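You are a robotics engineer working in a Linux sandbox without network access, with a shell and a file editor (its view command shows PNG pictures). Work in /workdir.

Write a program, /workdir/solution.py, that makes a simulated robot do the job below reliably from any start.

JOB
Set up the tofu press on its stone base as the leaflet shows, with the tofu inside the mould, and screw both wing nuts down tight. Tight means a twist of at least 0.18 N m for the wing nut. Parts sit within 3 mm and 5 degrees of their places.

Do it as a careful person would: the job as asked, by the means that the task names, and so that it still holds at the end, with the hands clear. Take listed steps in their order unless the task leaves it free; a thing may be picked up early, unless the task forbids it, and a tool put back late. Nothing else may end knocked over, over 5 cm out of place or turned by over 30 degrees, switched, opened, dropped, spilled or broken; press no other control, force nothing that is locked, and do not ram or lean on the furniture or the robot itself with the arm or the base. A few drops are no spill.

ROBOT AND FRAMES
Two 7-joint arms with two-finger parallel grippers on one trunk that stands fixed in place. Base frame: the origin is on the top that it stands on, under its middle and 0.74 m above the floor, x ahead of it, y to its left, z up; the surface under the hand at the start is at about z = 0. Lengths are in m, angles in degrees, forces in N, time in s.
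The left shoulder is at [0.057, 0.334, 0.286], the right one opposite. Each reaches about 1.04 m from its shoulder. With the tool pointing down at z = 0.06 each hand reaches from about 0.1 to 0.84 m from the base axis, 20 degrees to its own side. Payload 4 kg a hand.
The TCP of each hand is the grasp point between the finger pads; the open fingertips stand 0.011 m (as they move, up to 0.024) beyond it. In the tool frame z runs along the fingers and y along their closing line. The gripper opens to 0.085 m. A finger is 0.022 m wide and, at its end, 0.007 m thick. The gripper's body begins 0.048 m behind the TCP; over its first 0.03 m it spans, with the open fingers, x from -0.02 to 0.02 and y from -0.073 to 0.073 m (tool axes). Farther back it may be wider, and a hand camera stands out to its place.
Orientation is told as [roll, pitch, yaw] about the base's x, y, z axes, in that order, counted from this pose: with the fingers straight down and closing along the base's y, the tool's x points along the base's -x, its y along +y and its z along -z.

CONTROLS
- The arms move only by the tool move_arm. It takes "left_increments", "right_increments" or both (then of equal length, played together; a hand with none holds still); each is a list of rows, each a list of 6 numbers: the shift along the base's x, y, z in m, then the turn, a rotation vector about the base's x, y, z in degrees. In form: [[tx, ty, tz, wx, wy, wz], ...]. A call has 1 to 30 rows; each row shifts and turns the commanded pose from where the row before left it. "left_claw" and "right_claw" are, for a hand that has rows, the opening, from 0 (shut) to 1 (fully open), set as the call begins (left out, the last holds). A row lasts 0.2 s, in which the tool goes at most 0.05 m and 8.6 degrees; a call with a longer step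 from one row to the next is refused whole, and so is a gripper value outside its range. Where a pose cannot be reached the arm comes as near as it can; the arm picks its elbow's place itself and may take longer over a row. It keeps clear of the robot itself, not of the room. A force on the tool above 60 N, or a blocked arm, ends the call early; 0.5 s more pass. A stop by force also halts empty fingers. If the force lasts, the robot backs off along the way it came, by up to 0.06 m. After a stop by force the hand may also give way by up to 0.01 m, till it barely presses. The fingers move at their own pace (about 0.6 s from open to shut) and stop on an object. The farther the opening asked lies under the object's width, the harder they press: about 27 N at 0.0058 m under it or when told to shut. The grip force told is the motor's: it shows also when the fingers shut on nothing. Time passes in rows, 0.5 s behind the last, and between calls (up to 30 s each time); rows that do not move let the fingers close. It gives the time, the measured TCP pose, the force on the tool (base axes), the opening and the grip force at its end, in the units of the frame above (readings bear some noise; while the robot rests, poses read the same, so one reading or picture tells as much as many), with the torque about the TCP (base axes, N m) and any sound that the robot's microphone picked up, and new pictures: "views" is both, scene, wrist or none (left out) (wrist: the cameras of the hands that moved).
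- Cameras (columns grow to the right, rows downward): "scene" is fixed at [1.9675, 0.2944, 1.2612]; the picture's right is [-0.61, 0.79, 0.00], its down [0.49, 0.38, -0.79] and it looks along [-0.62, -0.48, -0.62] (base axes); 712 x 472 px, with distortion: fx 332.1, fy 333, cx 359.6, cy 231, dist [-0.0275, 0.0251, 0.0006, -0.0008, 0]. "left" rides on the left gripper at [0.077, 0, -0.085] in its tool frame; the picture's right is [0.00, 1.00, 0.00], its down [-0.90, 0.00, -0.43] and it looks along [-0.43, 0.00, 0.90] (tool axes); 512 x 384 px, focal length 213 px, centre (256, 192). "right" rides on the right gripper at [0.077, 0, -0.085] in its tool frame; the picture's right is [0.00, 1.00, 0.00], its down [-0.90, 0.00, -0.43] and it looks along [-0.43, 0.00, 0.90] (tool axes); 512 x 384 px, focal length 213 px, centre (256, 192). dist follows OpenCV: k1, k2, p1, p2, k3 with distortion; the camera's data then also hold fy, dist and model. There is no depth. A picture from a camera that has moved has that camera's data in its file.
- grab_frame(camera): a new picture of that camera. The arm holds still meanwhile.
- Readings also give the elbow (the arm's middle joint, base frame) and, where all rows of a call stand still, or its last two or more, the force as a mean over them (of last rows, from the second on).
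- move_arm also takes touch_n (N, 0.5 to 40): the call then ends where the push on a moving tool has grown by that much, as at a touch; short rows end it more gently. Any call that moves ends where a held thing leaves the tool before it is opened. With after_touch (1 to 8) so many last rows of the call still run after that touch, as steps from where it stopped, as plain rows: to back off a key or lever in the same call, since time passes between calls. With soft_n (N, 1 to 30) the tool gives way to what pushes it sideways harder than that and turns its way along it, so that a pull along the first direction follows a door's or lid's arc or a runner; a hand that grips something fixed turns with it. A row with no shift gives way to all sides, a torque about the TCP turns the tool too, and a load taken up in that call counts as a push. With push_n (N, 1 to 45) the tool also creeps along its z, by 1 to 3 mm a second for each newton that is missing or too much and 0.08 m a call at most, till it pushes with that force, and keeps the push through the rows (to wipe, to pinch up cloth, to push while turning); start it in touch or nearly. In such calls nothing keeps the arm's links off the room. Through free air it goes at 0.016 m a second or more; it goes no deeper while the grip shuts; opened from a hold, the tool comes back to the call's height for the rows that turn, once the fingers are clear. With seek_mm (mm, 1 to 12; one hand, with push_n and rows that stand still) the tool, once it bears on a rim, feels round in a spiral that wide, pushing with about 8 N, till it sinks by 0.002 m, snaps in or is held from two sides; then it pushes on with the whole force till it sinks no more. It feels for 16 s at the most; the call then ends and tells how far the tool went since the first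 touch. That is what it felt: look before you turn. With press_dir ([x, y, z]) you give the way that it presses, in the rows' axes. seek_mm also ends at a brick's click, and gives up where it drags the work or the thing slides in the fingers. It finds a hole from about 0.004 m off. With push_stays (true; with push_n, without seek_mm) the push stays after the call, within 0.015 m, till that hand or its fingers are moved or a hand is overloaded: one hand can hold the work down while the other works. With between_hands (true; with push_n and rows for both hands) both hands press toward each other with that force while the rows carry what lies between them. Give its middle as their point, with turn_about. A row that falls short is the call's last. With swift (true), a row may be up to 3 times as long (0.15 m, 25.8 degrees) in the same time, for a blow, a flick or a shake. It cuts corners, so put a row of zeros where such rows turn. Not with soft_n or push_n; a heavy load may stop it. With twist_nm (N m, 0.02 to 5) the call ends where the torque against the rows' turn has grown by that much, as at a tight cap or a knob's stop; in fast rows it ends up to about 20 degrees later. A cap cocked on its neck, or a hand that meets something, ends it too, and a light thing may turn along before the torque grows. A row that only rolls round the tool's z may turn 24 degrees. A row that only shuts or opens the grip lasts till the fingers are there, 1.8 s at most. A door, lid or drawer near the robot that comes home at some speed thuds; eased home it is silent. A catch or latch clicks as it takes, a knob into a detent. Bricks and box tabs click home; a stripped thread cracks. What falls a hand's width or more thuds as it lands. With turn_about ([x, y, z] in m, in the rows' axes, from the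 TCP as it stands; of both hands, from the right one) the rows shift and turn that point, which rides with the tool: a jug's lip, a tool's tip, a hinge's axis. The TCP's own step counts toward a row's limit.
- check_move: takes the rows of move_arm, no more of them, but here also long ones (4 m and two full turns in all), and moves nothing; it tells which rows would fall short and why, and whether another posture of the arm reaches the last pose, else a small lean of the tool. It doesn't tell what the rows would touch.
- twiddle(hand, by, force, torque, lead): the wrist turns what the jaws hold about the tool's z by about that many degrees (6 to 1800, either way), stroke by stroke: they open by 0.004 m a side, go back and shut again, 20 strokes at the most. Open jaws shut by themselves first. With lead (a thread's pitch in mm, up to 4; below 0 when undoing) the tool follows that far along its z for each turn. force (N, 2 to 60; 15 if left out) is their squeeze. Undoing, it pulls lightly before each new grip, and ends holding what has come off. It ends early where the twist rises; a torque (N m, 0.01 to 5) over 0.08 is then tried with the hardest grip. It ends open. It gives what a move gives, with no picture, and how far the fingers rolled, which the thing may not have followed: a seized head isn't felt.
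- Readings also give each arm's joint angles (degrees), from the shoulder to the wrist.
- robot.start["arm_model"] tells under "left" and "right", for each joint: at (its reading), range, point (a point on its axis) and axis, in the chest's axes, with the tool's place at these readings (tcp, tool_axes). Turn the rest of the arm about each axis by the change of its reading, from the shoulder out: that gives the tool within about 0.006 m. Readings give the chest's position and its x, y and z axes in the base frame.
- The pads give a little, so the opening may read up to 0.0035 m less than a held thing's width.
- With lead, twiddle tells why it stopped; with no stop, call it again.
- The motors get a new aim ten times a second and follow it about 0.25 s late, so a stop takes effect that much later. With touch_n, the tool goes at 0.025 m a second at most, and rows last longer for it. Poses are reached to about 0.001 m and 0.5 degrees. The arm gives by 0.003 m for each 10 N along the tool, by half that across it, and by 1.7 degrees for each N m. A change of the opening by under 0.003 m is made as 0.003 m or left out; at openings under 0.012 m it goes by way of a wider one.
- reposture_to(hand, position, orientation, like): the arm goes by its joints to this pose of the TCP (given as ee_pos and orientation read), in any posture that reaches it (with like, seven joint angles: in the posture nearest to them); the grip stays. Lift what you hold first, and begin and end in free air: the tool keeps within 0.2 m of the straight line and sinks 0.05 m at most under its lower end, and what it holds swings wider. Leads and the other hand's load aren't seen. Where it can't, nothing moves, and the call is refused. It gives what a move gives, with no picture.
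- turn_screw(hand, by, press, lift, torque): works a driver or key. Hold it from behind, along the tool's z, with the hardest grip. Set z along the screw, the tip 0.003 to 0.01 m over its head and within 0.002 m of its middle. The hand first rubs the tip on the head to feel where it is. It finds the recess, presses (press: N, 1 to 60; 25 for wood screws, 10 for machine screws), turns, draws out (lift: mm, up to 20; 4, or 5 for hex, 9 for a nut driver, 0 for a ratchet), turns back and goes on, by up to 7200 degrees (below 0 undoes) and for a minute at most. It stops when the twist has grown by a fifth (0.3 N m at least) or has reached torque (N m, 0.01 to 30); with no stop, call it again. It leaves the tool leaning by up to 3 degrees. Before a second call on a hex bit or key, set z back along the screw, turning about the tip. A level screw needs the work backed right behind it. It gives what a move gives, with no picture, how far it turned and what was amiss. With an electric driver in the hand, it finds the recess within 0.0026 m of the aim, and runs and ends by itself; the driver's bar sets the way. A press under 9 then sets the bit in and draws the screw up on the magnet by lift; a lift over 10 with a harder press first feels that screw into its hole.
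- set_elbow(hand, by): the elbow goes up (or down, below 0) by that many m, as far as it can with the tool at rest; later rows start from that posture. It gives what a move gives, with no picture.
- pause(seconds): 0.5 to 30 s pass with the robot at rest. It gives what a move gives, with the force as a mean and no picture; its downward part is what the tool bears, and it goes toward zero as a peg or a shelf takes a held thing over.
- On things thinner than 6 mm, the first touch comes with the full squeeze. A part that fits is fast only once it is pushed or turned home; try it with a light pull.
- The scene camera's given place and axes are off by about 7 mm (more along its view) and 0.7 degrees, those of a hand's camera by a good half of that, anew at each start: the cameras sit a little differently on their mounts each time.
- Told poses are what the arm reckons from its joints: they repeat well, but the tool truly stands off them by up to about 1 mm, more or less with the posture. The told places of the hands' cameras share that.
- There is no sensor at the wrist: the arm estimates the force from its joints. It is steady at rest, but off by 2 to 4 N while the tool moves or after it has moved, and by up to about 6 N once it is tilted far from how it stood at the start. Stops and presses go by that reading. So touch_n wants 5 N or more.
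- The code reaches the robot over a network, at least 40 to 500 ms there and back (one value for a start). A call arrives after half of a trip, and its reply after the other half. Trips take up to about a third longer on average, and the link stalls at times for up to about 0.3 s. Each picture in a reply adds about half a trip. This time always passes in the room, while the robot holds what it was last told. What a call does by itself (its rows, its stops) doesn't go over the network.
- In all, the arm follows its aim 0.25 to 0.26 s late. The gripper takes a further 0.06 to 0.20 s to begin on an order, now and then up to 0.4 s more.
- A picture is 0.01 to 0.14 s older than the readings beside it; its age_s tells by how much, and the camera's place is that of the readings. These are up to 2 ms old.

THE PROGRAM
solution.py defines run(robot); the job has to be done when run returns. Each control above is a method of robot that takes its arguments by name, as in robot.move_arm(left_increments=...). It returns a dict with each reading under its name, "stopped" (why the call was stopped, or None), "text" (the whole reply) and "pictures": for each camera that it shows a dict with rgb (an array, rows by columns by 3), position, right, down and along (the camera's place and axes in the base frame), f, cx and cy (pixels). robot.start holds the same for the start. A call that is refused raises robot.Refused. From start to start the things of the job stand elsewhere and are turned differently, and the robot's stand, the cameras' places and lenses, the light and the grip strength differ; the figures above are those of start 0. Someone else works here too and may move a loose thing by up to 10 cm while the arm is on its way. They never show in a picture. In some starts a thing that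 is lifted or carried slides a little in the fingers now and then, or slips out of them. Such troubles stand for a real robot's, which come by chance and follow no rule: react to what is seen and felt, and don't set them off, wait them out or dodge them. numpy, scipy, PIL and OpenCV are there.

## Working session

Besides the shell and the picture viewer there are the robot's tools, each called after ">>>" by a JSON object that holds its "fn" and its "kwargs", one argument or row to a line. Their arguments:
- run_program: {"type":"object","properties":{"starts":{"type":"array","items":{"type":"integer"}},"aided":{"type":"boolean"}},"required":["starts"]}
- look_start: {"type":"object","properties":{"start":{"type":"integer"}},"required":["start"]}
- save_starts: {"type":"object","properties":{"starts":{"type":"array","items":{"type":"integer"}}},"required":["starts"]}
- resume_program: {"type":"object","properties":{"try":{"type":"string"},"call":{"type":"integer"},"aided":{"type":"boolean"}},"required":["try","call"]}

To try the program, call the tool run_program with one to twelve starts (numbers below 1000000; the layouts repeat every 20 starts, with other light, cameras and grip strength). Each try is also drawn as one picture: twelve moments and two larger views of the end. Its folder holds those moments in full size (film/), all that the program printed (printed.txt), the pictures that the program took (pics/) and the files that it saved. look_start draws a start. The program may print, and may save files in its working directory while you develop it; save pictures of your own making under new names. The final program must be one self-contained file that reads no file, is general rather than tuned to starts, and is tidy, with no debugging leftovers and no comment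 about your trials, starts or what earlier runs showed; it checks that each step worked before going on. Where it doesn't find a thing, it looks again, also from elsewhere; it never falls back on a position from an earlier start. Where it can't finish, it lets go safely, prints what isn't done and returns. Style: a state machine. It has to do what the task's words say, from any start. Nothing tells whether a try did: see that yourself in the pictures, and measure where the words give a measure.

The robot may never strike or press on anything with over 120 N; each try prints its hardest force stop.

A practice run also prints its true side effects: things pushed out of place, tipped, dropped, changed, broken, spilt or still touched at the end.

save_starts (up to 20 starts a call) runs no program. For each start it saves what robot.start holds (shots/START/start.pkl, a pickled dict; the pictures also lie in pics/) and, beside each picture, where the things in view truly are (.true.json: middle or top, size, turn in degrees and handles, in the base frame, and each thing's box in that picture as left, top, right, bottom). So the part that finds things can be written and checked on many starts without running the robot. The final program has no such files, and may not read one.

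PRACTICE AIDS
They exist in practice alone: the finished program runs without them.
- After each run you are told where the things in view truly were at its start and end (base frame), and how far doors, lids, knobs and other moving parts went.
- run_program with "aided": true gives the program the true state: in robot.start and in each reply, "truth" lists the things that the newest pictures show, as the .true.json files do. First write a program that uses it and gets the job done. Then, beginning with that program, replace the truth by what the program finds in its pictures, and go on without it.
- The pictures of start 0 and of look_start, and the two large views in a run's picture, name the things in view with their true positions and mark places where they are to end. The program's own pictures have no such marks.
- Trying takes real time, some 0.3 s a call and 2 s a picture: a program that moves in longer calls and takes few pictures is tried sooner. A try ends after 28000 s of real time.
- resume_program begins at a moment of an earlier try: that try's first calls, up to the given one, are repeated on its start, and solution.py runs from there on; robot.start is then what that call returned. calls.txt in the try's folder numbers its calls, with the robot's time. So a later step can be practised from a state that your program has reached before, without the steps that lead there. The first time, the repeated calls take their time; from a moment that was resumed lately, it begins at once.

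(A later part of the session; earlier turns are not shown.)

```bash
cd /workdir && sed -n 850,1290p solution.py
```

```text
        if ("left the tool" in stopped and len(waypoints) == 1) if stopped else not self.is_at(waypoints[-1]):
            stopped = self.play(rows_through(self.route(waypoints[-1:], stride, swing)))
        if stopped or not self.is_at(waypoints[-1]):
            raise Trouble(f"the {self.name} hand did not reach its goal ({stopped or 'out of reach'})")

    def is_at(self, place):
        distance, angle = gap(self.pose, place)
        return distance < 6 * MM and angle < 3

    def change_posture(self, place, joints):
        angles = Rotation.from_matrix(place[:3, :3] @ TOOL_DOWN).as_euler("xyz", degrees=True)
        self.read(self.robot.reposture_to(hand=self.name, position=place[:3, 3].tolist(), orientation=angles.tolist(),
                                          like=joints))

    def feel(self, goal, touch=6.0, stride=0.004):
        """Moves slowly toward goal. Returns whether it met something on the way."""
        return self.play(rows_through(self.route([goal], stride, 3.0)), touch_n=touch) is not None

    def turn_about_z(self, degrees, twist, about=(0, 0)):
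        """Turns about an upright that stands so far beside the TCP. Returns whether that twist (N m) came up."""
        axis = pose(self.pose[:3, 3] + (about[0], about[1], 0))
        angles = np.linspace(0, degrees, int(abs(degrees) / 3) + 2)
        poses = [axis @ flat_pose(0, 0, 0, angle) @ inverse(axis) @ self.pose for angle in angles]
        return self.play(rows_through(poses), twist_nm=twist) is not None


def viewing_pose(target, yaw, slant, distance, roll=0, above=0):
    """The hand's pose whose camera sees target, above its axis by so many degrees, from slant degrees off upright."""
    sight = hand_rotation(yaw, CAMERA_TILT - slant) @ CAMERA[:3, :3] @ turn(Z, roll)
    return pose(target - distance * sight[:, 2], sight @ turn(X, -above)) @ inverse(CAMERA)


# ---------------------------------------------------------------- what is known of the table

Look = namedtuple("Look", "redness yellowness brightness")
ANY = (-9, 9)
GREY, WOOD = Look((-0.1, 0.12), (-0.15, 0.16), (0.5, 9)), Look((0.12, 0.6), (0.12, 0.7), ANY)
LOOKS = {"base": Look(ANY, ANY, ANY), "tofu": GREY, "leaflet": Look((-0.1, 0.2), (-0.15, 0.24), (0.7, 9)),
         "tray": Look(ANY, ANY, (0, 0.65))}

STANDS = {"long board": [("rack", 0)], "short board": [("rack", 0)], "crossbar": [("trestle", -70), ("trestle", 70)]}
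LYING = turn(X, 90)
RESTS = {"wing nut": [LYING @ turn(Z, NUT_ROLL), LYING @ turn(Z, -NUT_ROLL), LYING, turn(X, NUT_PITCH), np.eye(3)]}
# By how much a part may have rolled over in a fall, which may land on an end, and which are the same upside down.
ROLLS = {"drain board": (0, 30), "long board": (0, 45, 90, 135, 180), "short board": (0, 45, 90, 135, 180),
         "pressing board": (0, 45, 90, 135, 180), "tofu": (0, 90), "block": (0, 90), "crossbar": (0, 90),
         "wing nut": (180,)}
MAY_UPEND = ("long board", "short board", "pressing board", "tofu")
REVERSIBLE = ("tofu", "block", "crossbar")
# The evidence above which a close picture counts as showing a thing.
SEEN = 0.55


def resting(kind, rotation, spot, ground):
    """The pose at which a thing, turned so, lies on the ground with its middle over the spot."""
    shape = model(kind)
    middle = rotation @ shape.centre
    return pose((spot[0] - middle[0], spot[1] - middle[1], ground - (shape.corners @ rotation[2]).min()), rotation)


def rest_poses(kind, spot, ground, rests=None):
    """Poses over a spot in all the ways that the thing can be turned about the upright."""
    step = np.clip(np.degrees(4 * MM / model(kind).radius), 2, 12)
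    poses = []
    for rest in rests or RESTS.get(kind, [np.eye(3)]):
        upright = abs(rest[2, 2]) > 0.99
        yaws = [0] if upright and kind == "block" else np.arange(0, 180 if upright or kind in REVERSIBLE else 360, step)
        poses += [resting(kind, turn(Z, yaw) @ rest, spot, ground) for yaw in yaws]
    return poses


def levelled(place, height):
    return flat_pose(*place[:2, 3], height, heading(place[:3, 0]))


def on_its_face(place):
    """The rotation nearest to that of a pose at which one of its axes is upright."""
    upward = np.abs(place[2, :3])
    axis = place[:3, :3] @ (np.sign(place[2, :3]) * (upward == upward.max()))
    return Rotation.align_vectors([Z], [axis])[0].as_matrix() @ place[:3, :3]


def colour_match(views, thing, scene):
    """The share of a thing's spots that have its colour; for all but nuts, 1 or 0 by its median colour."""
    colours = tint(views, thing, scene)
    if len(colours[0]) < 5:
        return 0.0
    if thing.kind == "wing nut":
        return np.mean(brassiness(*colours[:2]) > 0.15)
    ranges = LOOKS.get(thing.kind, WOOD)
    return float(all(low < np.median(values) < high for values, (low, high) in zip(colours, ranges)))


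def is_on_stud(thing, base):
    """Whether a thing is a nut that stands upright on one of the base's studs."""
    x, y, z = apply(inverse(base.pose), thing.pose[:3, 3]) / MM
    is_upright_nut = thing.kind == "wing nut" and thing.pose[2, 2] > 0.96
    return is_upright_nut and np.hypot(abs(x) - STUD_X, y) < 8 and SHOULDER < z < BAR_TOP + 10


def evidence(views, thing, scene):
    """How well pictures bear a thing out. Shiny brass shows few edges, so its colour counts too, most on a stud."""
    if thing.kind != "wing nut":
        return support(views, thing, scene)
    weight = 0.5 if any(is_on_stud(thing, base) for base in scene if base.kind == "base") else 0.3
    return support(views, thing, scene) + weight * colour_match(views, thing, scene)


def clearance(shape, place, things):
    """About the least gap between a shape and the things or the table; below 0 where they overlap."""
    points = apply(place, np.vstack([shape.points, shape.corners]))
    least = points[:, 2].min()
    for thing in things:
        near = points[np.linalg.norm(points - thing.centre, axis=1) < thing.shape.radius + 0.03]
        if len(near):
            theirs = apply(inverse(place) @ thing.pose, thing.shape.points[::1 + len(thing.shape.points) // 900])
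            least = min(least, -thing.shape.depth(apply(inverse(thing.pose), near)).max(), -shape.depth(theirs).max())
    return least


class Bench:
    """What has been found: furnishings, loose parts, the press (its base and what sits on it), places to avoid."""

    def __init__(self):
        self.furnishings, self.loose, self.press = [], [], []
        self.surroundings = {side: Thing("surroundings", pose((0.4, 0.6 * side, 0))) for side in SIGNS}
        self.stands = []

    @property
    def things(self):
        return self.furnishings + self.loose + self.press

    @property
    def keep_out(self):
        return [*self.surroundings.values(), *self.stands]

    @property
    def base(self):
        return self.press[0]

    def others(self, thing):
        return [other for other in self.things if other is not thing]

    def lying(self, kind):
        return [part for part in self.loose if part.kind == kind]

    def seated(self, kind):
        """Poses of the parts of a kind that sit on the base, in its frame."""
        return [inverse(self.base.pose) @ part.pose for part in self.press if part.kind == kind]

    def ground(self, spot):
        for tray in self.furnishings:
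            if tray.kind == "tray" and tray.shape.depth(apply(inverse(tray.pose), [[*spot[:2], 2.5 * MM]]))[0] > 0:
                return TRAY_FLOOR * MM
        return 0.0

    def make_room(self, thing):
        """Takes the table to be clear as far to the side as a thing lies, with room for a hand."""
        side = 1 if thing.centre[1] > 0 else -1
        zone, edge = self.surroundings[side], abs(thing.centre[1]) + (0.16 if thing.kind == "tray" else 0.08)
        zone.pose = pose((0.4, max(abs(zone.pose[1, 3]), edge + 0.2) * side, 0))

    def is_free(self, shape, place, margin, ignoring, besides=()):
        things = [thing for thing in [*self.things, *self.keep_out, *besides] if thing is not ignoring]
        return clearance(shape, place, things) > margin * MM

    def can_slide(self, part, shifts):
        """Whether a part can take each of the shifts and come no nearer than it is to anything that it might push."""
        lowest = apply(part.pose, part.shape.corners)[:, 2].min()
        afloat = shifted(part.pose, max(self.ground(part.centre) + 3 * MM - lowest, MM) * Z)
        for thing in self.others(part) + self.keep_out:
            gaps = [clearance(part.shape, shifted(afloat, shift), [thing]) for shift in [-shifts[2], 0, *shifts]]
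            if min(gaps[1:]) < min(max(gaps[:2]), 2 * MM) - 0.7 * MM:
                return False
        return True

    def elbow_room(self, part):
        """A function that tells how far some points stay beside the nearest edge of anything but the part."""
        edges = np.vstack([apply(thing.pose, thing.shape.points) for thing in self.others(part) + self.keep_out])
        tree = cKDTree(edges[:, :2])
        return lambda points: tree.query(points[:, :2])[0].min()

    def detect(self, views, kind, poses, reach, count=4, tumbled=False):
        """Searches the views for a thing not yet known. Returns (support, thing) for the likely finds, best first."""
        searched = [view.brass() for view in views] if kind == "wing nut" else views
        things = [Thing(kind, place) for place in search(searched, model(kind), poses, reach, count, self.things)]
        if tumbled:
            things += [Thing(kind, settled(views, thing.shape, thing.pose, self.things)) for thing in things]
        return self.weigh(views, things, tumbled)

    def weigh(self, views, things, tumbled):
        """Fits roughly placed things to the views. Returns (support, thing) for those that may be so, best first."""
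        finds, tilt = [], 5 if tumbled else 0.5
        for thing in things:
            fit(views, [Body([thing], (5, 5, 3), (tilt, tilt, 5))], self.things, view_play=RIGID)
            if colour_match(views, thing, self.things) > 0.45 and not (tumbled and self.is_taken(thing)):
                finds.append((evidence(views, thing, self.things), thing))
        return sorted(finds, key=lambda find: -find[0])

    def is_taken(self, thing):
        """Whether much of a thing would lie inside other things or under the table."""
        core = apply(thing.pose, thing.shape.core)
        inside = [other.shape.depth(apply(inverse(other.pose), core)) > MM for other in self.others(thing)]
        return np.any(inside + [core[:, 2] < -MM], axis=0).mean() > 0.15

    def locate(self, views, part):
        """Fits a part to close views, though it may have been shifted or tipped a little. Returns the evidence."""
        before, others, fits = part.pose, self.others(part), []
        poses = [pose(before[:3, 3], turn(Z, swing) @ before[:3, :3]) for swing in (0, -3, 3, -7, 7)]
        lowest, spread = apply(before, part.shape.corners)[:, 2].min(), 8 if part.kind == "wing nut" else 2
        if part.kind == "wing nut":
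            poses += rest_poses(part.kind, part.centre, lowest if lowest > 0.018 else self.ground(part.centre))
        nearby = search(views, part.shape, poses, 0.035, 2, others)
        poses = [shifted(place, twist_between(before, nearby[0])[:3] * (1, 1, 0)) for place in poses]
        nearby += search(views, part.shape, poses, 0.035, 1, others)
        level = resting(part.kind, on_its_face(nearby[-1]), apply(nearby[-1], part.shape.centre), max(lowest, 0))
        tipped = [before @ pose(rotation=turn(X, roll * side)) for roll in (5, 10, 15) for side in SIGNS]
        for places, bonus in (([level], 0.03), ([before, *nearby], 0), (tipped, -0.04)):
            for part.pose in places:
                fit(views, [Body([part], (5, 5, 4), (spread, spread, 5))], self.things, reaches=(5, 4, 4, 3, 2, 2))
                fits.append((evidence(views, part, self.things) + bonus, part.pose))
            share, part.pose = max(fits, key=lambda option: option[0])
            if len(fits) > 1 and share > SEEN + 0.15:
                break
        return share

    def find_stray(self, views, kind, spot, reach):
        """Searches around a spot for a part that was moved or fell, however it lies and whatever it lies on."""
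        rests = RESTS.get(kind, []) + [turn(X, roll) for roll in ROLLS[kind]] + [turn(Y, 90)] * (kind in MAY_UPEND)
        finds = self.weigh(views, [Thing(kind, self.base.pose @ seat) for seat in seats(self, kind)[:4]], True)
        for ground, enough in ((0.005, 0.17), (0.025, 0.09), (0.05, 0.05), (0.075, 0.05), (0.1, 0.05), (0.125, 0)):
            for rest in rests:
                finds += self.detect(views, kind, rest_poses(kind, spot, ground, [rest]), reach, 2, tumbled=True)
                share, part = max(finds, key=lambda find: find[0], default=(0, None))
            if share > SEEN + enough:
                break
        if share > SEEN - 0.05:
            if kind in REVERSIBLE and part.pose[2, 2] < 0:
                middle = pose(part.shape.centre)
                part.pose = part.pose @ middle @ pose(rotation=turn(X, 180)) @ inverse(middle)
            self.loose.append(part)
            return part
        return None

    def press_body(self, mm=2.0, degrees=0.5):
        return Body(self.press, (mm, mm, 0.7), (0.08, 0.08, degrees), expected=levelled(self.base.pose, 0))

    def nudge_press(self, view, scene, riders=()):
        """Shifts the press, and the riders with it, to where a view shows it within a few mm."""
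        Body([*self.press, *riders], 1, 1).move(np.r_[likely_shifts(view, self.press, scene)[0], 0, 0, 0])

    def shows_press(self, views, scene):
        """Whether the views bear out the press at its place, by the three of its parts that they show best."""
        return np.mean(sorted(support(views, thing, scene) for thing in self.press)[-3:]) > 0.54

    def check_press(self, views, riders=()):
        """Fits the press anew, and the parts that ride on it without being counted to it yet."""
        self.nudge_press(views[0], self.things, riders)
        fit(views, [*(Body([rider], 3, 3) for rider in riders), self.press_body()], self.things)
        if not self.shows_press(views, self.things):
            raise Displaced("the press is no longer where it was seen")

    def follow_press(self, views):
        """Finds the press anew near its last place. Returns whether the views bear it out."""
        poses = [levelled(self.base.pose, 0) @ flat_pose(0, 0, 0, swing) for swing in np.arange(-90, 90, 1.5)]
        before = self.base.pose
        self.press_body().move(twist_between(before, search(views, self.base.shape, poses, 0.13)[0]))
        fit(views, [self.press_body(5, 3)], self.things, reaches=(5, 4, 3, 3, 2, 2))
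        if self.shows_press(views, self.things):
            return True
        self.press_body().move(twist_between(self.base.pose, before))
        return False


# ---------------------------------------------------------------- how each part is gripped and where it goes

ORDER = ["drain board", "tofu", "long board", "long board", "short board", "short board",
         "pressing board", "block", "crossbar", "wing nut", "wing nut"]

# gates: the heights above its seat at which a part enters a close fit; play: its sideways room there (mm).
Fit = namedtuple("Fit", "gates play")
FITS = {"drain board": Fit((6,), 1.5), "tofu": Fit((1,), 1.5), "long board": Fit((20, 12, 8), 1.0),
        "short board": Fit((60, 30), 0.7), "pressing board": Fit((16,), 1.3), "block": Fit((27,), 1.0),
        "crossbar": Fit((32, 8), 0.6), "wing nut": Fit((11,), 0.6)}

# hand: the hand's pose in the part's frame; width: between the pads (mm); opening: with which they come and go;
# stop: how far above its seat the part is let go, where the fingers reach below it.
Grip = namedtuple("Grip", "hand width opening cost stop")

# Fingers this far apart (mm) meet a nut's wings this many degrees short of their line; a stroke's end for the wrist.
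FORK, FORK_ANGLE, STROKE_END = 28, 43, 100
# A nut counts as tight at this twist (N m), far above what is asked, with its wings prying at the fingers so hard (N).
TIGHT, PRYING = 0.45, 10


def way_out(hand):
    """The steepest direction in which the pads can slide off what is between them."""
    return unit(Z - hand[:3, 1] * hand[2, 1])


def top_grips(tips, width, leans, yaws=(0, 180), frame=np.eye(3), cost=0, room=9, stop=0):
    """Grips from above (in a turned frame), best lean first, whose lowest corner is as deep as tips (mm)."""
    found = []
    for (rank, lean), yaw in product(enumerate(leans), yaws):
        rotation = frame @ hand_rotation(yaw, lean)
        middle = tips + frame[:, 2] * 11 * np.sin(np.radians(abs(lean))) - rotation[:, 2] * finger_reach(width)
        found.append(Grip(pose(middle * MM, rotation), width, round(width + room), cost + rank, stop))
    return found


def nut_grips():
    """From above by the wing tips, to screw it on; along its axis when it lies; by the tips when it rests on them."""
    found = top_grips((0, 0, 8), NUT_SPAN, (0,), (90, 270))
    for side in SIGNS:
        for cost, roll, depth, leans in ((0, 0, 6, [0]), (2, 0, 4, [0]), (4, NUT_ROLL, 6.5, [0]),
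                                         (6, -NUT_ROLL, 6.5, [0]), (7, 0, 7, [14, -14])):
            frame = turn(Z, roll) @ turn(X, -90 * side)
            found += top_grips(frame @ (0, 0, -depth) + (0, 0, 9.7), 19.4, leans, frame=frame, cost=cost)
        frame = turn(X, -NUT_PITCH * side)
        floor = (model("wing nut").corners @ frame[:, 2]).min() / MM
        tips = 16.5 * Z + frame[:, 2] * (floor + 1.6 - 16.5 * frame[2, 2])
        found += top_grips(tips, NUT_SPAN, (0,), (90, 270), frame, cost=9)
    return found


def side_grips(kind, leans=(0,), shallower=0, cost=8):
    """Grips on a part's box, from all sides and at all places along them, for when it lies awkwardly."""
    shape = model(kind)
    solids = shape.solids[:1] if kind == "pressing board" else shape.solids
    corners = np.vstack([solid.corners for solid in solids]) / MM
    middle, size = (corners.max(0) + corners.min(0)) / 2, np.ptp(corners, axis=0)
    found = []
    for (across, up), sign in product(permutations(np.eye(3), 2), SIGNS):
        frame = np.c_[np.cross(across, up * sign), across, up * sign]
        length, width, height = size @ np.abs(frame)
        for offset in np.linspace(-1, 1, 1 + 2 * int(length / 32)) * max(length / 2 - 14, 0) * (length >= 32):
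            depth = min(height - 1.5, 26 if kind == "tofu" else 14) - shallower
            if width < 70:
                tips = middle + frame @ (offset, 0, height / 2 - depth)
                found += top_grips(tips, width, leans, frame=frame, cost=cost + abs(offset) / 8, room=7)
    return found


@cache
def grips(kind):
    if kind == "wing nut":
        return nut_grips()
    if kind == "block":
        frames = [turn(Z, yaw) @ LYING for yaw in range(0, 360, 20)]
        return usual_grips(kind) + [grip for frame in frames
                                    for grip in top_grips(frame @ (0, 0, -8) + 18 * Z, 36, (0,), frame=frame, cost=8)]
    return usual_grips(kind) + side_grips(kind)


@cache
def spare_grips(kind):
    """Further grips, that are only good for moving a part into the open."""
    if kind == "wing nut":
        return top_grips((0, 0, 7), 17.4, (0, 15, -15), frame=turn(X, 180), cost=9)
    if kind == "block":
        return top_grips((0, 0, 24), 42, (0, 15, -15, 30, -30), range(0, 360, 30), cost=9)
    return side_grips(kind, shallower=3, cost=10) + side_grips(kind, leans=(15, -15, 30, -30), cost=10)


def usual_grips(kind):
    all_round = range(0, 360, 30)
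    if kind == "drain board":
        return [grip for side in SIGNS for offset, depth in ((0, 12.5), (0, 18), (25, 12.5), (-25, 12.5))
                for grip in top_grips((offset, 46.85 * side, depth), 13.7, (0, 10, -10), room=6,
                                      cost=depth - 12.5 + abs(offset) / 4)]
    if kind == "tofu":
        return top_grips((0, 0, 8), 52, (10, 20, 0, -15))
    if kind == "long board":
        return top_grips((0, 0, 46.5), 10, (5, 12, -5, -12))
    if kind == "short board":
        return top_grips((0, 0, 46), 10, (5, 12, -5, -12, 18, -18))
    if kind == "pressing board":
        return top_grips((0, 0, 19), 15, (0, 10, -10, 20, -20), all_round)
    if kind == "block":
        return top_grips((0, 0, 12), 42, (0, 10, -10, 20, -20), all_round)
    return top_grips((0, 0, -4), 28, (10, 0), stop=4.5)


def seats(bench, kind):
    """The poses, in the base's frame, at which a part may end, judged by the parts that sit there already."""
    def on(below, x, y, z):
        return levelled(below, below[2, 3]) @ pose((x * MM, y * MM, z * MM))

    def middle(poses):
        return np.mean([place[:3, 3] for place in poses], axis=0)

    if kind == "drain board":
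        places = [on(np.eye(4), 0, 0, RECESS_FLOOR)]
    elif kind == "tofu":
        places = [on(*bench.seated("drain board"), 0, 0, SLAT_TOP)]
    elif kind == "long board":
        places = [on(*bench.seated("drain board"), 0, 34 * side, PLATE_TOP) for side in SIGNS]
        for first in bench.seated(kind):
            taken, free = sorted(places, key=lambda place: gap(place, first)[0])
            places = [shifted(free, np.clip(first[:3, 3] - taken[:3, 3], -0.5 * MM, 0.5 * MM) * (1, 1, 0))]
    elif kind == "short board":
        places = []
        for end in SIGNS:
            a, b = (apply(board, (0.055 * end * np.sign(board[0, 0]), 0, 0)) for board in bench.seated("long board"))
            across = 90 + np.clip(wrap(heading(b - a) - 90, 180), -0.7, 0.7)
            places.append(flat_pose(*(a + b) / 2, across))
        places = [place for place in places if all(gap(place, other)[0] > 0.02 for other in bench.seated(kind))]
    elif kind == "pressing board":
        sides, ends = bench.seated("long board"), bench.seated("short board")
        yaw = np.mean([wrap(heading(side[:3, 0]), 180) for side in sides])
        places = [flat_pose(middle(ends)[0], middle(sides)[1], bench.seated("tofu")[0][2, 3] + 36 * MM, yaw)]
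    elif kind == "block":
        places = [on(*bench.seated("pressing board"), 0, 0, 10) @ flat_pose(0, 0, 0, yaw) for yaw in (0, 60, 120)]
    elif kind == "crossbar":
        places = [flat_pose(0, 0, max(bench.seated("block")[0][2, 3] + 36 * MM, SHOULDER * MM))]
    else:
        places = [flat_pose(STUD_X * MM * end, 0, (STUD_TOP - FITS[kind].gates[0]) * MM, yaw)
                  for end in SIGNS for yaw in range(0, 180, 20)
                  if all(nut[0, 3] * end < 0 for nut in bench.seated(kind))]
    return [place @ flat_pose(0, 0, 0, yaw) for place in places for yaw in (0, 180)]


def misfit(part, goal):
    """How far the part's underside lies beside the goal's at its worst point, and how far above it at most (mm)."""
    heights = part.shape.corners @ goal[2, :3]
    corners = part.shape.corners[heights < heights.min() + MM]
    if part.kind in ("block", "wing nut"):
        corners = np.zeros((1, 3))
    error = (apply(part.pose, corners) - apply(goal, corners)) / MM
    return np.linalg.norm(error[:, :2], axis=1).max(), error[:, 2].max()


# ---------------------------------------------------------------- choosing grips and ways

FIT, PUT_DOWN, PASS_ON = "fit", "put down", "pass on"
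Move = namedtuple("Move", "arm grip goal purpose")
OVER_ALL_PARTS, OVER_ALL_THINGS = 0.085, 0.36
# The fingers point down at least this much when they take a part up or set it down.
STEEP = -0.65
```

```bash
cd /workdir && sed -n 1290,1700p solution.py
```

```text
def hands_apart(give, take):
    """Whether one hand can come to its grip on a part, and the other leave its own, without their touching."""
    def hand(grip, back):
        return Thing("hand", pose(Z) @ grip.hand @ pose(-back * Z), hand_model(grip.opening))

    pairs = ((hand(take, a), hand(give, b)) for a, b in ((0, 0), (0.02, 0), (0, 0.02)))
    return all(clearance(taker.shape, taker.pose, [giver]) > 3 * MM for taker, giver in pairs)


class Pilot(Arm):
    """An arm that knows the table. It finds grips and ways such that its joints are at ease and nothing is hit."""

    def __init__(self, robot, name, bench):
        super().__init__(robot, name)
        self.bench = bench
        self.partner = None
        self.load = self.hold = None
        self.parking = pose((0.40, 0.46 * self.side, 0.30), hand_rotation(90 * self.side))

    @property
    def body(self):
        return Thing("hand", self.pose, hand_model(round(self.opening)))

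    def is_clear(self, place, opening, margin):
        """Whether the hand at a pose, and its load, stay margin mm off all else."""
        movers = [(hand_model(round(opening)), place)] + ([(self.load.shape, place @ self.hold)] if self.load else [])
        return all(self.bench.is_free(*mover, margin, self.load, [self.partner.body]) for mover in movers)

    def ways(self, goal, opening):
        """Waypoints to a clear height, across and on to goal: straight or by an easy spot, high up or else lower."""
        low, high = sorted([self.pose[2, 3], goal[2, 3]])
        if np.linalg.norm(goal[:2, 3] - self.pose[:2, 3]) > 0.03:
            below = apply(self.pose @ self.hold, self.load.shape.corners)[:, 2].min() if self.load else np.inf
            low, high = np.maximum([low, high], OVER_ALL_PARTS + max(self.pose[2, 3] - below, 0.025))
        spot = pose((0.54, 0.3 * self.side, 0), self.pose[:3, :3])
        yaw = self.easy_yaw(spot) + (self.wrist_strain(self.pose) + self.wrist_strain(goal)) / 2
        detours = [], [spot], [pose(spot[:3, 3], hand_rotation(yaw))]
        for heights, detour in product((np.arange(high, 0.5, 0.02), np.arange(low, high - 0.02, 0.01)), detours):
            for height in heights:
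                level = [shifted(place, Z * (height - place[2, 3])) for place in (self.pose, *detour, goal)]
                if all(self.is_clear(place, opening, 15) for place in self.route(level[1:], 0.025, 15, level[0])):
                    yield [*level, goal]
                    break

    def try_travel(self, goal, opening):
        """Goes to goal if there is a way that the arm can take. Returns whether there was."""
        for waypoints in self.ways(goal, opening or self.opening):
            if self.can_reach(waypoints):
                self.go(*waypoints, opening=opening, stride=0.02 if self.load else 0.035)
                return True
        return False

    def travel(self, goal, opening=None):
        remedies = [self.untangle, self.rise]
        while not self.try_travel(goal, opening):
            if not remedies:
                raise Trouble(f"the {self.name} arm finds no way to its goal")
            remedies.pop()()

    def rise(self):
        """Goes up above all things as far as it can, and turns the fingers down on the way."""
        top = pose((*self.pose[:2, 3], OVER_ALL_THINGS), hand_rotation(split_yaw(self.pose[:3, :3])[0]))
        clear = shifted(self.pose, min(OVER_ALL_THINGS - self.pose[2, 3], 0.08) * Z)
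        self.play(rows_through(self.route([clear, top], 0.025)))

    def untangle(self):
        """Goes by the joints to the posture that has the most room to move."""
        self.rise()
        for _ in range(4 if self.pose[2, 3] > OVER_ALL_THINGS - 0.1 else 0):
            with suppress(self.robot.Refused):
                return self.change_posture(shifted(self.parking, 0.08 * Z), [-20 * self.side, 9, 0, 90, 0, 80, 110])

    def let_go(self):
        """Sets its load down on whatever is below."""
        height = apply(self.pose @ self.hold, self.load.shape.corners)[:, 2].min()
        self.feel(shifted(self.pose, -height * Z), touch=5)
        self.set_opening(self.opening + 9)
        self.load = None
        self.draw_back()

    def draw_back(self, distance=0.055):
        self.go(self.pose @ pose(-distance * Z), stride=0.01)

    def park(self):
        if np.linalg.norm(self.pose[:2, 3] - self.parking[:2, 3]) > 0.01:
            self.travel(self.parking, FULL_OPENING)
        if self.is_tangled:
            self.untangle()

    def watch_over(self, high, low, skip):
        """Goes to the best side view, after skip others, of the load that the partner lowers from high to low."""
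        part, worker = self.partner.load, self.partner.body.shape
        hands = [Thing("hand", place, worker) for place in (high, twisted(high, twist_between(high, low) / 2), low)]
        points = apply(hands[1].pose @ self.partner.hold, part.shape.points[::1 + len(part.shape.points) // 100])
        target, options = points.mean(0), []
        for yaw, slant, roll, distance in product(range(0, 360, 20), (48, 62), (0, 90, -90), (0.2, 0.25, 0.3, 0.36)):
            place = viewing_pose(target, yaw, slant, distance, roll, 12)
            wrists = [apply(hand, -self.HAND * Z)[1] for hand in (place, high)]
            if (wrists[0] - wrists[1]) * self.side > 0.17 and self.strain(place, 100) < 5:
                eye = apply(place, CAMERA[:3, 3])
                hidden = np.any([blocked(cover.shape.solids, *(apply(inverse(cover.pose), p) for p in (eye, points)), 0)
                                 for cover in [hands[1]] + self.bench.press], axis=0)
                options.append(((1 - hidden.mean()) * (abs(unit(eye - target) @ high[:3, 1]) + 0.2) / distance, place))
        free = (place for _, place in sorted(options, key=lambda option: -option[0])
                if all(self.bench.is_free(hand_model(FULL_OPENING), shifted(place, rise * Z), 24, part, hands)
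                       for rise in (0, 0.05, 0.1, 0.15)))
        skipped = list(islice(free, skip))
        for place in chain(free, skipped):
            if self.try_travel(place, FULL_OPENING):
                break

    def look_at(self, target, distance, angles):
        """Pictures of a target, each from about a (turn from the easiest yaw, slant) that the hand can take."""
        views = []
        for swing, slant in angles:
            yaw = self.easy_yaw(pose(target)) - self.side * swing
            options = (viewing_pose(target, yaw + dy, slant + ds, distance + dd)
                       for dd in (0, 0.04, 0.08) for dy in (0, 25, -25, 50, -50) for ds in (0, 12, 24, -12))
            for place in options:
                is_possible = self.slack(place) > 10 and self.is_clear(place, FULL_OPENING, 17)
                if is_possible and self.try_travel(place, FULL_OPENING):
                    views.append(self.look())
                    break
        if not views:
            raise Trouble(f"the {self.name} hand finds no place to look from")
        return views

    def strain(self, hand, lift=0):
        """A cost for the joints of lowering the hand to a pose by lift mm; infinite if they cannot."""
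        slack = min(self.slack(shifted(hand, rise * MM * Z)) for rise in (0, lift))
        return 100 / slack if slack > 4 else np.inf

    def has_room(self, part, grip, place, lift, stop):
        hand = place @ grip.hand
        return all(self.bench.is_free(hand_model(grip.opening), shifted(hand, rise * MM * way_out(hand)), 0.8, part)
                   for rise in np.linspace(stop, lift, 4))

    def ways_to_lift(self, part, place, choice):
        """(cost, grip) for a choice of grips that can lift the part from a pose; on the far side, over all else."""
        lift = 45 if place[1, 3] * self.side > -0.1 else 200
        for grip in part.untried(choice):
            hand = place @ grip.hand
            cost = self.strain(hand, lift) + grip.cost / 2 if hand[2, 2] < STEEP else np.inf
            if cost < np.inf and self.has_room(part, grip, place, 45, 0):
                yield cost, grip

    def ways_to_seat(self, part):
        """(cost, grip, the best goal for it) for the grips that can lower the part onto one of its seats."""
        goals, lift, found = self.fitting_goals(part.kind), FITS[part.kind].gates[0] + 30, []
        for grip in part.untried(grips(part.kind)):
            hands = [(goal @ grip.hand, goal) for goal in goals]
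            costs = [(self.strain(hand, lift) + gap(part.pose, goal)[1] / 90 + 20 * max(hand[1, 2] * self.side, 0),
                      goal) for hand, goal in hands if hand[2, 2] < STEEP]
            for cost, goal in sorted(costs, key=lambda option: option[0])[:6]:
                if cost < np.inf and self.has_room(part, grip, goal, lift, grip.stop):
                    found.append((cost + grip.cost / 2, grip, goal))
                    break
        return found

    def pairs(self, part, taker):
        """Grips of this arm on the part as it lies, each with a grip and a goal of the taker's, best first."""
        both = product(self.ways_to_lift(part, part.pose, grips(part.kind)), taker.ways_to_seat(part))
        return [(give, take, goal) for (_, give), (_, take, goal) in sorted(both, key=lambda p: p[0][0] + p[1][0])]

    def fitting_goals(self, kind):
        """The seats that this arm may aim at. Of two studs it leaves its partner the one in easier reach."""
        goals = [self.bench.base.pose @ seat for seat in seats(self.bench, kind)]
        if kind != "wing nut":
            return goals
        studs = np.array([goal[:3, 3] for goal in goals])
        reaches = np.maximum(np.linalg.norm(studs - self.shoulder, axis=1),
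                             np.linalg.norm(studs[::-1] - self.partner.shoulder, axis=1))
        return [goal for goal, reach in zip(goals, reaches) if reach < reaches.min() + 0.01]

    def fit_alone(self, part):
        for give, take, goal in self.pairs(part, self):
            if give is take:
                return [Move(self, give, goal, FIT)]
        return None

    def fit_with_partner(self, part):
        """This arm lifts the part and holds it out to the other, which takes it by a side that suits its seat."""
        for give, take, goal in self.pairs(part, self.partner)[:400]:
            if abs(give.hand[:3, 2] @ take.hand[:3, 2]) < 0.6 and hands_apart(give, take):
                meeting = self.meeting(part, give, take)
                if meeting is not None:
                    return [Move(self, give, meeting, PASS_ON), Move(self.partner, take, goal, FIT)]
        return None

    def move_aside(self, part):
        """Lifts a part by any grip that is free, to put it down where there is room for a better one."""
        lifts = self.ways_to_lift(part, part.pose, grips(part.kind) + spare_grips(part.kind))
        for _, grip in sorted(lifts, key=lambda option: option[0])[:4]:
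            place = self.spare_place(part, grip)
            if place is not None:
                return [Move(self, grip, place, PUT_DOWN)]
        return None

    def meeting(self, part, give, take):
        """A low pose of the part beside the press at which both hands, leaning apart, have it at ease."""
        down, across = (unit(take.hand[:3, 2] + sign * give.hand[:3, 2]) for sign in (1, -1))
        own_axes = np.c_[across, np.cross(down, across), down]
        axes = np.c_[self.side * Y, self.side * X, -Z]
        options = []
        for swing, lean, pitch, x, y, z in product(range(-60, 61, 20), (-20, 0, 20), (0, 25), (0.44, 0.52, 0.6),
                                                   (0.1, 0.18, 0.26), (0.11, 0.17, 0.24)):
            rotation = turn(Z, swing) @ turn(Y, pitch) @ turn(X, lean) @ axes @ own_axes.T
            place = pose((x, y * self.side, z) - rotation @ part.shape.centre, rotation)
            cost = self.strain(place @ give.hand, 30) + max(self.partner.strain(place @ take.hand @ pose(-back * Z), 30)
                                                           for back in (0, 0.06))
            options.append((cost + 25 * z - 12 * y, place))
        for cost, place in sorted(options, key=lambda option: option[0]):
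            movers = [(hand_model(grip.opening), place @ grip.hand @ pose(-back * Z))
                      for grip in (give, take) for back in (0, 0.06)] + [(part.shape, place)]
            if cost < np.inf and all(self.bench.is_free(*mover, 25, part) for mover in movers):
                return place
        return None

    def spare_place(self, part, grip):
        """A pose to rest the part at, with room round it and in both arms' reach; tipped, if it is upside down."""
        rest = on_its_face(part.pose)
        if rest[2, 2] < -0.9:
            rest = rest @ turn(X, 28)
        room, options = self.bench.elbow_room(part), []
        for x, y, swing in product(np.arange(0.36, 0.66, 0.02), np.arange(0.08, 0.46, 0.02), range(-90, 91, 15)):
            spot = x, y * self.side
            place = resting(part.kind, turn(Z, swing) @ rest, spot, self.bench.ground(spot))
            gap_all_round = min(room(apply(place, part.shape.points[::5])), 0.025)
            if gap_all_round > 0.006 and np.linalg.norm(part.centre[:2] - spot) > 0.03:
                far = max(np.linalg.norm(spot - self.partner.shoulder[:2]) - 0.62, 0)
                cost = self.strain(place @ grip.hand, 60) + 100 * far - 300 * gap_all_round + abs(swing) / 200
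                options.append((cost, place))
        for cost, place in sorted(options, key=lambda option: option[0]):
            if (cost < np.inf and self.bench.is_free(part.shape, shifted(place, 3 * MM * Z), 2, part)
                    and self.has_room(part, grip, place, 45, grip.stop)):
                return place
        return None

    def shove(self, part):
        """Start and end for the shut fingers to push a part along the ground, to where it can best be gripped."""
        points, room, options = apply(part.pose, part.shape.points), self.bench.elbow_room(part), []
        yaw, fingers = self.easy_yaw(pose(part.centre)), hand_model(0)
        leans = [(0, 0), *product((14, 28, 40), range(0, 360, 45))]
        for azimuth, length in product(range(0, 360, 15), (0.042, 0.02)):
            ahead, left, _ = turn(Z, azimuth).T
            path = np.outer(np.linspace(0.2, 1, 5) * length, ahead)
            if not self.bench.can_slide(part, path):
                continue
            cramped = max(0.32 - np.linalg.norm((part.centre + path[-1] - self.shoulder)[:2]), 0)
            is_freed = any(self.ways_to_lift(part, shifted(part.pose, path[-1]), grips(part.kind)))
            merit = sum(min(room(points + way), 0.04) for way in path[::2]) - 3 * cramped + 0.05 * is_freed
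            behind = ((points - part.centre) @ ahead)[np.abs((points - part.centre) @ left) < 0.013].min()
            for height, (lean, toward) in product((4, 6.5, 10.5, 15), leans):
                tips = np.r_[part.centre[:2], points[:, 2].min() + height * MM]
                rotation = turn(turn(Z, toward) @ X, lean) @ hand_rotation(yaw + wrap(azimuth + 90 - yaw, 180))
                ends = [pose(tips + (behind + way) * ahead, rotation) @ pose(-finger_reach(0) * MM * Z)
                        for way in np.linspace(-0.018, length - 0.012, 3)]
                options.append((merit - (height + 3 * lean) * MM / 10, ends))
        for _, ends in sorted(options, key=lambda option: -option[0]):
            if (all(self.strain(end, 40) < 8 and self.bench.is_free(fingers, end, 1.5, part) for end in ends)
                    and clearance(fingers, ends[0], [part]) > 1.5 * MM):
                return ends[::2]
        raise Trouble("no grip is free")


# ---------------------------------------------------------------- the job, as a state machine

class Job:
    """Each state is a method that does one thing, checks it, and returns the next state."""

    PATIENCE, STROKES = 8, 18
    SIDES = {"right": ["drain board", "tofu", "pressing board", "block", "wing nut"],
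             "left": ["crossbar", "long board", "long board", "short board", "short board", "wing nut"]}

    def __init__(self, robot):
        self.robot = robot
        self.bench = Bench()
        self.arms = right, left = [Pilot(robot, name, self.bench) for name in ("right", "left")]
        right.partner, left.partner = left, right
        self.arm = left
        self.uncalibrated = list(self.arms)
        self.todo = list(ORDER)
        self.part = None
        self.moves = []
        self.side_error = self.placed = self.trouble = self.missed_at = None
        self.troubles = self.surveys = self.searches = self.attempts = self.shifts = self.strokes = 0

    def run(self):
        state = self.next_part
        while state:
            try:
                state = state()
            except (Trouble, ValueError, self.robot.Refused) as trouble:
                print(f"{self.todo[0]}: {trouble}")
                self.troubles += 1
                self.trouble = trouble
                state = self.recover if self.troubles <= self.PATIENCE + 3 else self.finish

    @property
    def move(self):
        return self.moves[0]

    @property
    def goal(self):
        return self.bench.base.pose @ self.move.goal

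    def use(self, arm):
        arm.partner.park()
        self.arm = arm

    def overview(self):
        """Pictures of the table on the side of the arm, from other places each time."""
        arm, views = self.arm, []
        nudge = np.array([(0, 0), (0, 0), (0.05, -0.06), (-0.02, 0.06), (0.04, 0.03)][self.surveys % 5])
        self.surveys += 1
        for spot, yaw in (((0.52, 0.28), 35), ((0.44, 0.20), 90), ((0.44, 0.28), 140)):
            x, y = spot + nudge
            arm.travel(viewing_pose(np.array([x, y * arm.side, 0]), yaw * arm.side, 18, 0.44), FULL_OPENING)
            views.append(arm.look())
        return views

    # ------------------------------------------------------------ states: finding things

    def get_bearings(self):
        """Finds the base and the things on one side, and learns how that side's camera sits on its hand."""
        bench, arm = self.bench, self.uncalibrated[0]
        self.use(arm)
        views = self.overview()
        finds = [find for view in views
                 for find in Bench().detect([view], "base", rest_poses("base", (0.52, 0), 0), 0.2, 2)]
        share, base = max(finds, key=lambda find: find[0], default=(0, None))
        if share < 0.5:
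            raise Trouble("the stone base was not found")
        bench.press = [base]
        self.calibrate()
        self.uncalibrated.pop(0)
        for kind, poses, reach in (("leaflet", [flat_pose(0.2, 0, 0, yaw) for yaw in range(70, 111, 2)], 0.16),
                                   ("tray", rest_poses("tray", (0.48, 0.29 * arm.side), 0), 0.2)):
            if kind == "tray" or all(thing.kind != kind for thing in bench.furnishings):
                finds = bench.detect(views, kind, poses, reach, 6)
                bench.furnishings += [thing for share, thing in finds[:1] if share > 0.45]
        self.take_stock(views)
        for thing in bench.things:
            bench.make_room(thing)
        bench.stands = [Thing(stand, levelled(part.pose, TRAY_FLOOR * MM) @ pose(x * MM * X))
                        for part in bench.loose for stand, x in STANDS.get(part.kind, [])]
        return self.next_part

    def calibrate(self):
        """Looks at the base from all round, and finds the camera mount with which the pictures agree."""
        arm, base = self.arm, self.bench.base
        angles = (-100, 25), (-35, 15), (35, 40), (100, 5), (60, 15), (50, -30)
        views = arm.look_at(base.pose[:3, 3] + 0.05 * Z, 0.30, angles)
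        for view in views:
            poses = [levelled(base.pose, 0) @ flat_pose(0, 0, 0, swing) for swing in (-2, 0, 2)]
            view.error[:3] = base.pose[:3, 3] - search([view], base.shape, poses, 0.03)[0][:3, 3]
        body = Body([base], (30, 30, 0.7), (0.05, 0.05, 10), expected=levelled(base.pose, 0))
        fit(views, [body], [], reaches=(7, 6, 5, 4, 3, 3), view_play=(6, 0.5))
        fit(views, [body], [], reaches=(3, 3, 2, 2, 2, 2), calibrate=arm)
        if len(views) < 3 or min(support([view], base, []) for view in views) < 0.5:
            arm.mount = CAMERA
            raise Trouble(f"the pictures of the {arm.name} camera do not agree")
        arm.outline_margin = 1.5 * MM
        arm.grey = np.median(np.vstack([view.sample(view.project(apply(base.pose, base.shape.core[:16]))[0])
                                        for view in views]), axis=0)

    def take_stock(self, views):
        """Finds those of the parts laid out on this arm's side that are not known yet."""
        for kind in self.SIDES[self.arm.name]:
            if len(self.bench.lying(kind)) < self.todo.count(kind):
                poses = rest_poses(kind, (0.46, 0.27 * self.arm.side), (13 if kind == "crossbar" else 3) * MM)
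                finds = self.bench.detect(views, kind, poses, 0.27)
                self.bench.loose += [part for share, part in finds[:1] if share > 0.42]

    def next_part(self):
        if not self.todo or self.troubles > self.PATIENCE:
            return self.finish
        if self.uncalibrated:
            return self.get_bearings
        if self.placed is not None:
            return self.inspect
        known = self.bench.lying(self.todo[0])
        if not known:
            return self.look_around
        self.part = max(known, key=lambda part: (part is self.part, part.pose[1, 3] * self.arm.side > 0))
        self.use(self.arms[int(self.part.pose[1, 3] > 0)])
        return self.examine

    def look_around(self):
        """Searches both sides of the table for a part of the kind that comes next."""
        bench, kind = self.bench, self.todo[0]
        known = len(bench.lying(kind))
        for arm in sorted(self.arms, key=lambda arm: (kind not in self.SIDES[arm.name], arm is not self.arm)):
            self.use(arm)
            views = self.overview()
            self.part = bench.find_stray(views, kind, (0.47, 0.22 * arm.side), 0.28)
            if not self.part:
                self.take_stock(views)
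            if len(bench.lying(kind)) > known:
                return self.next_part
        raise Trouble("it is nowhere to be seen")

    def look_nearby(self):
        """Searches around the spot where the part went missing. Every other time it leaves that to a wider search."""
        self.bench.loose.remove(self.part)
        if not self.searches:
            self.missed_at = self.part.centre * (1, 1, 0)
        self.searches += 1
        self.use(self.arms[int(self.missed_at[1] > 0)])
        if self.searches % 2 == 0:
```

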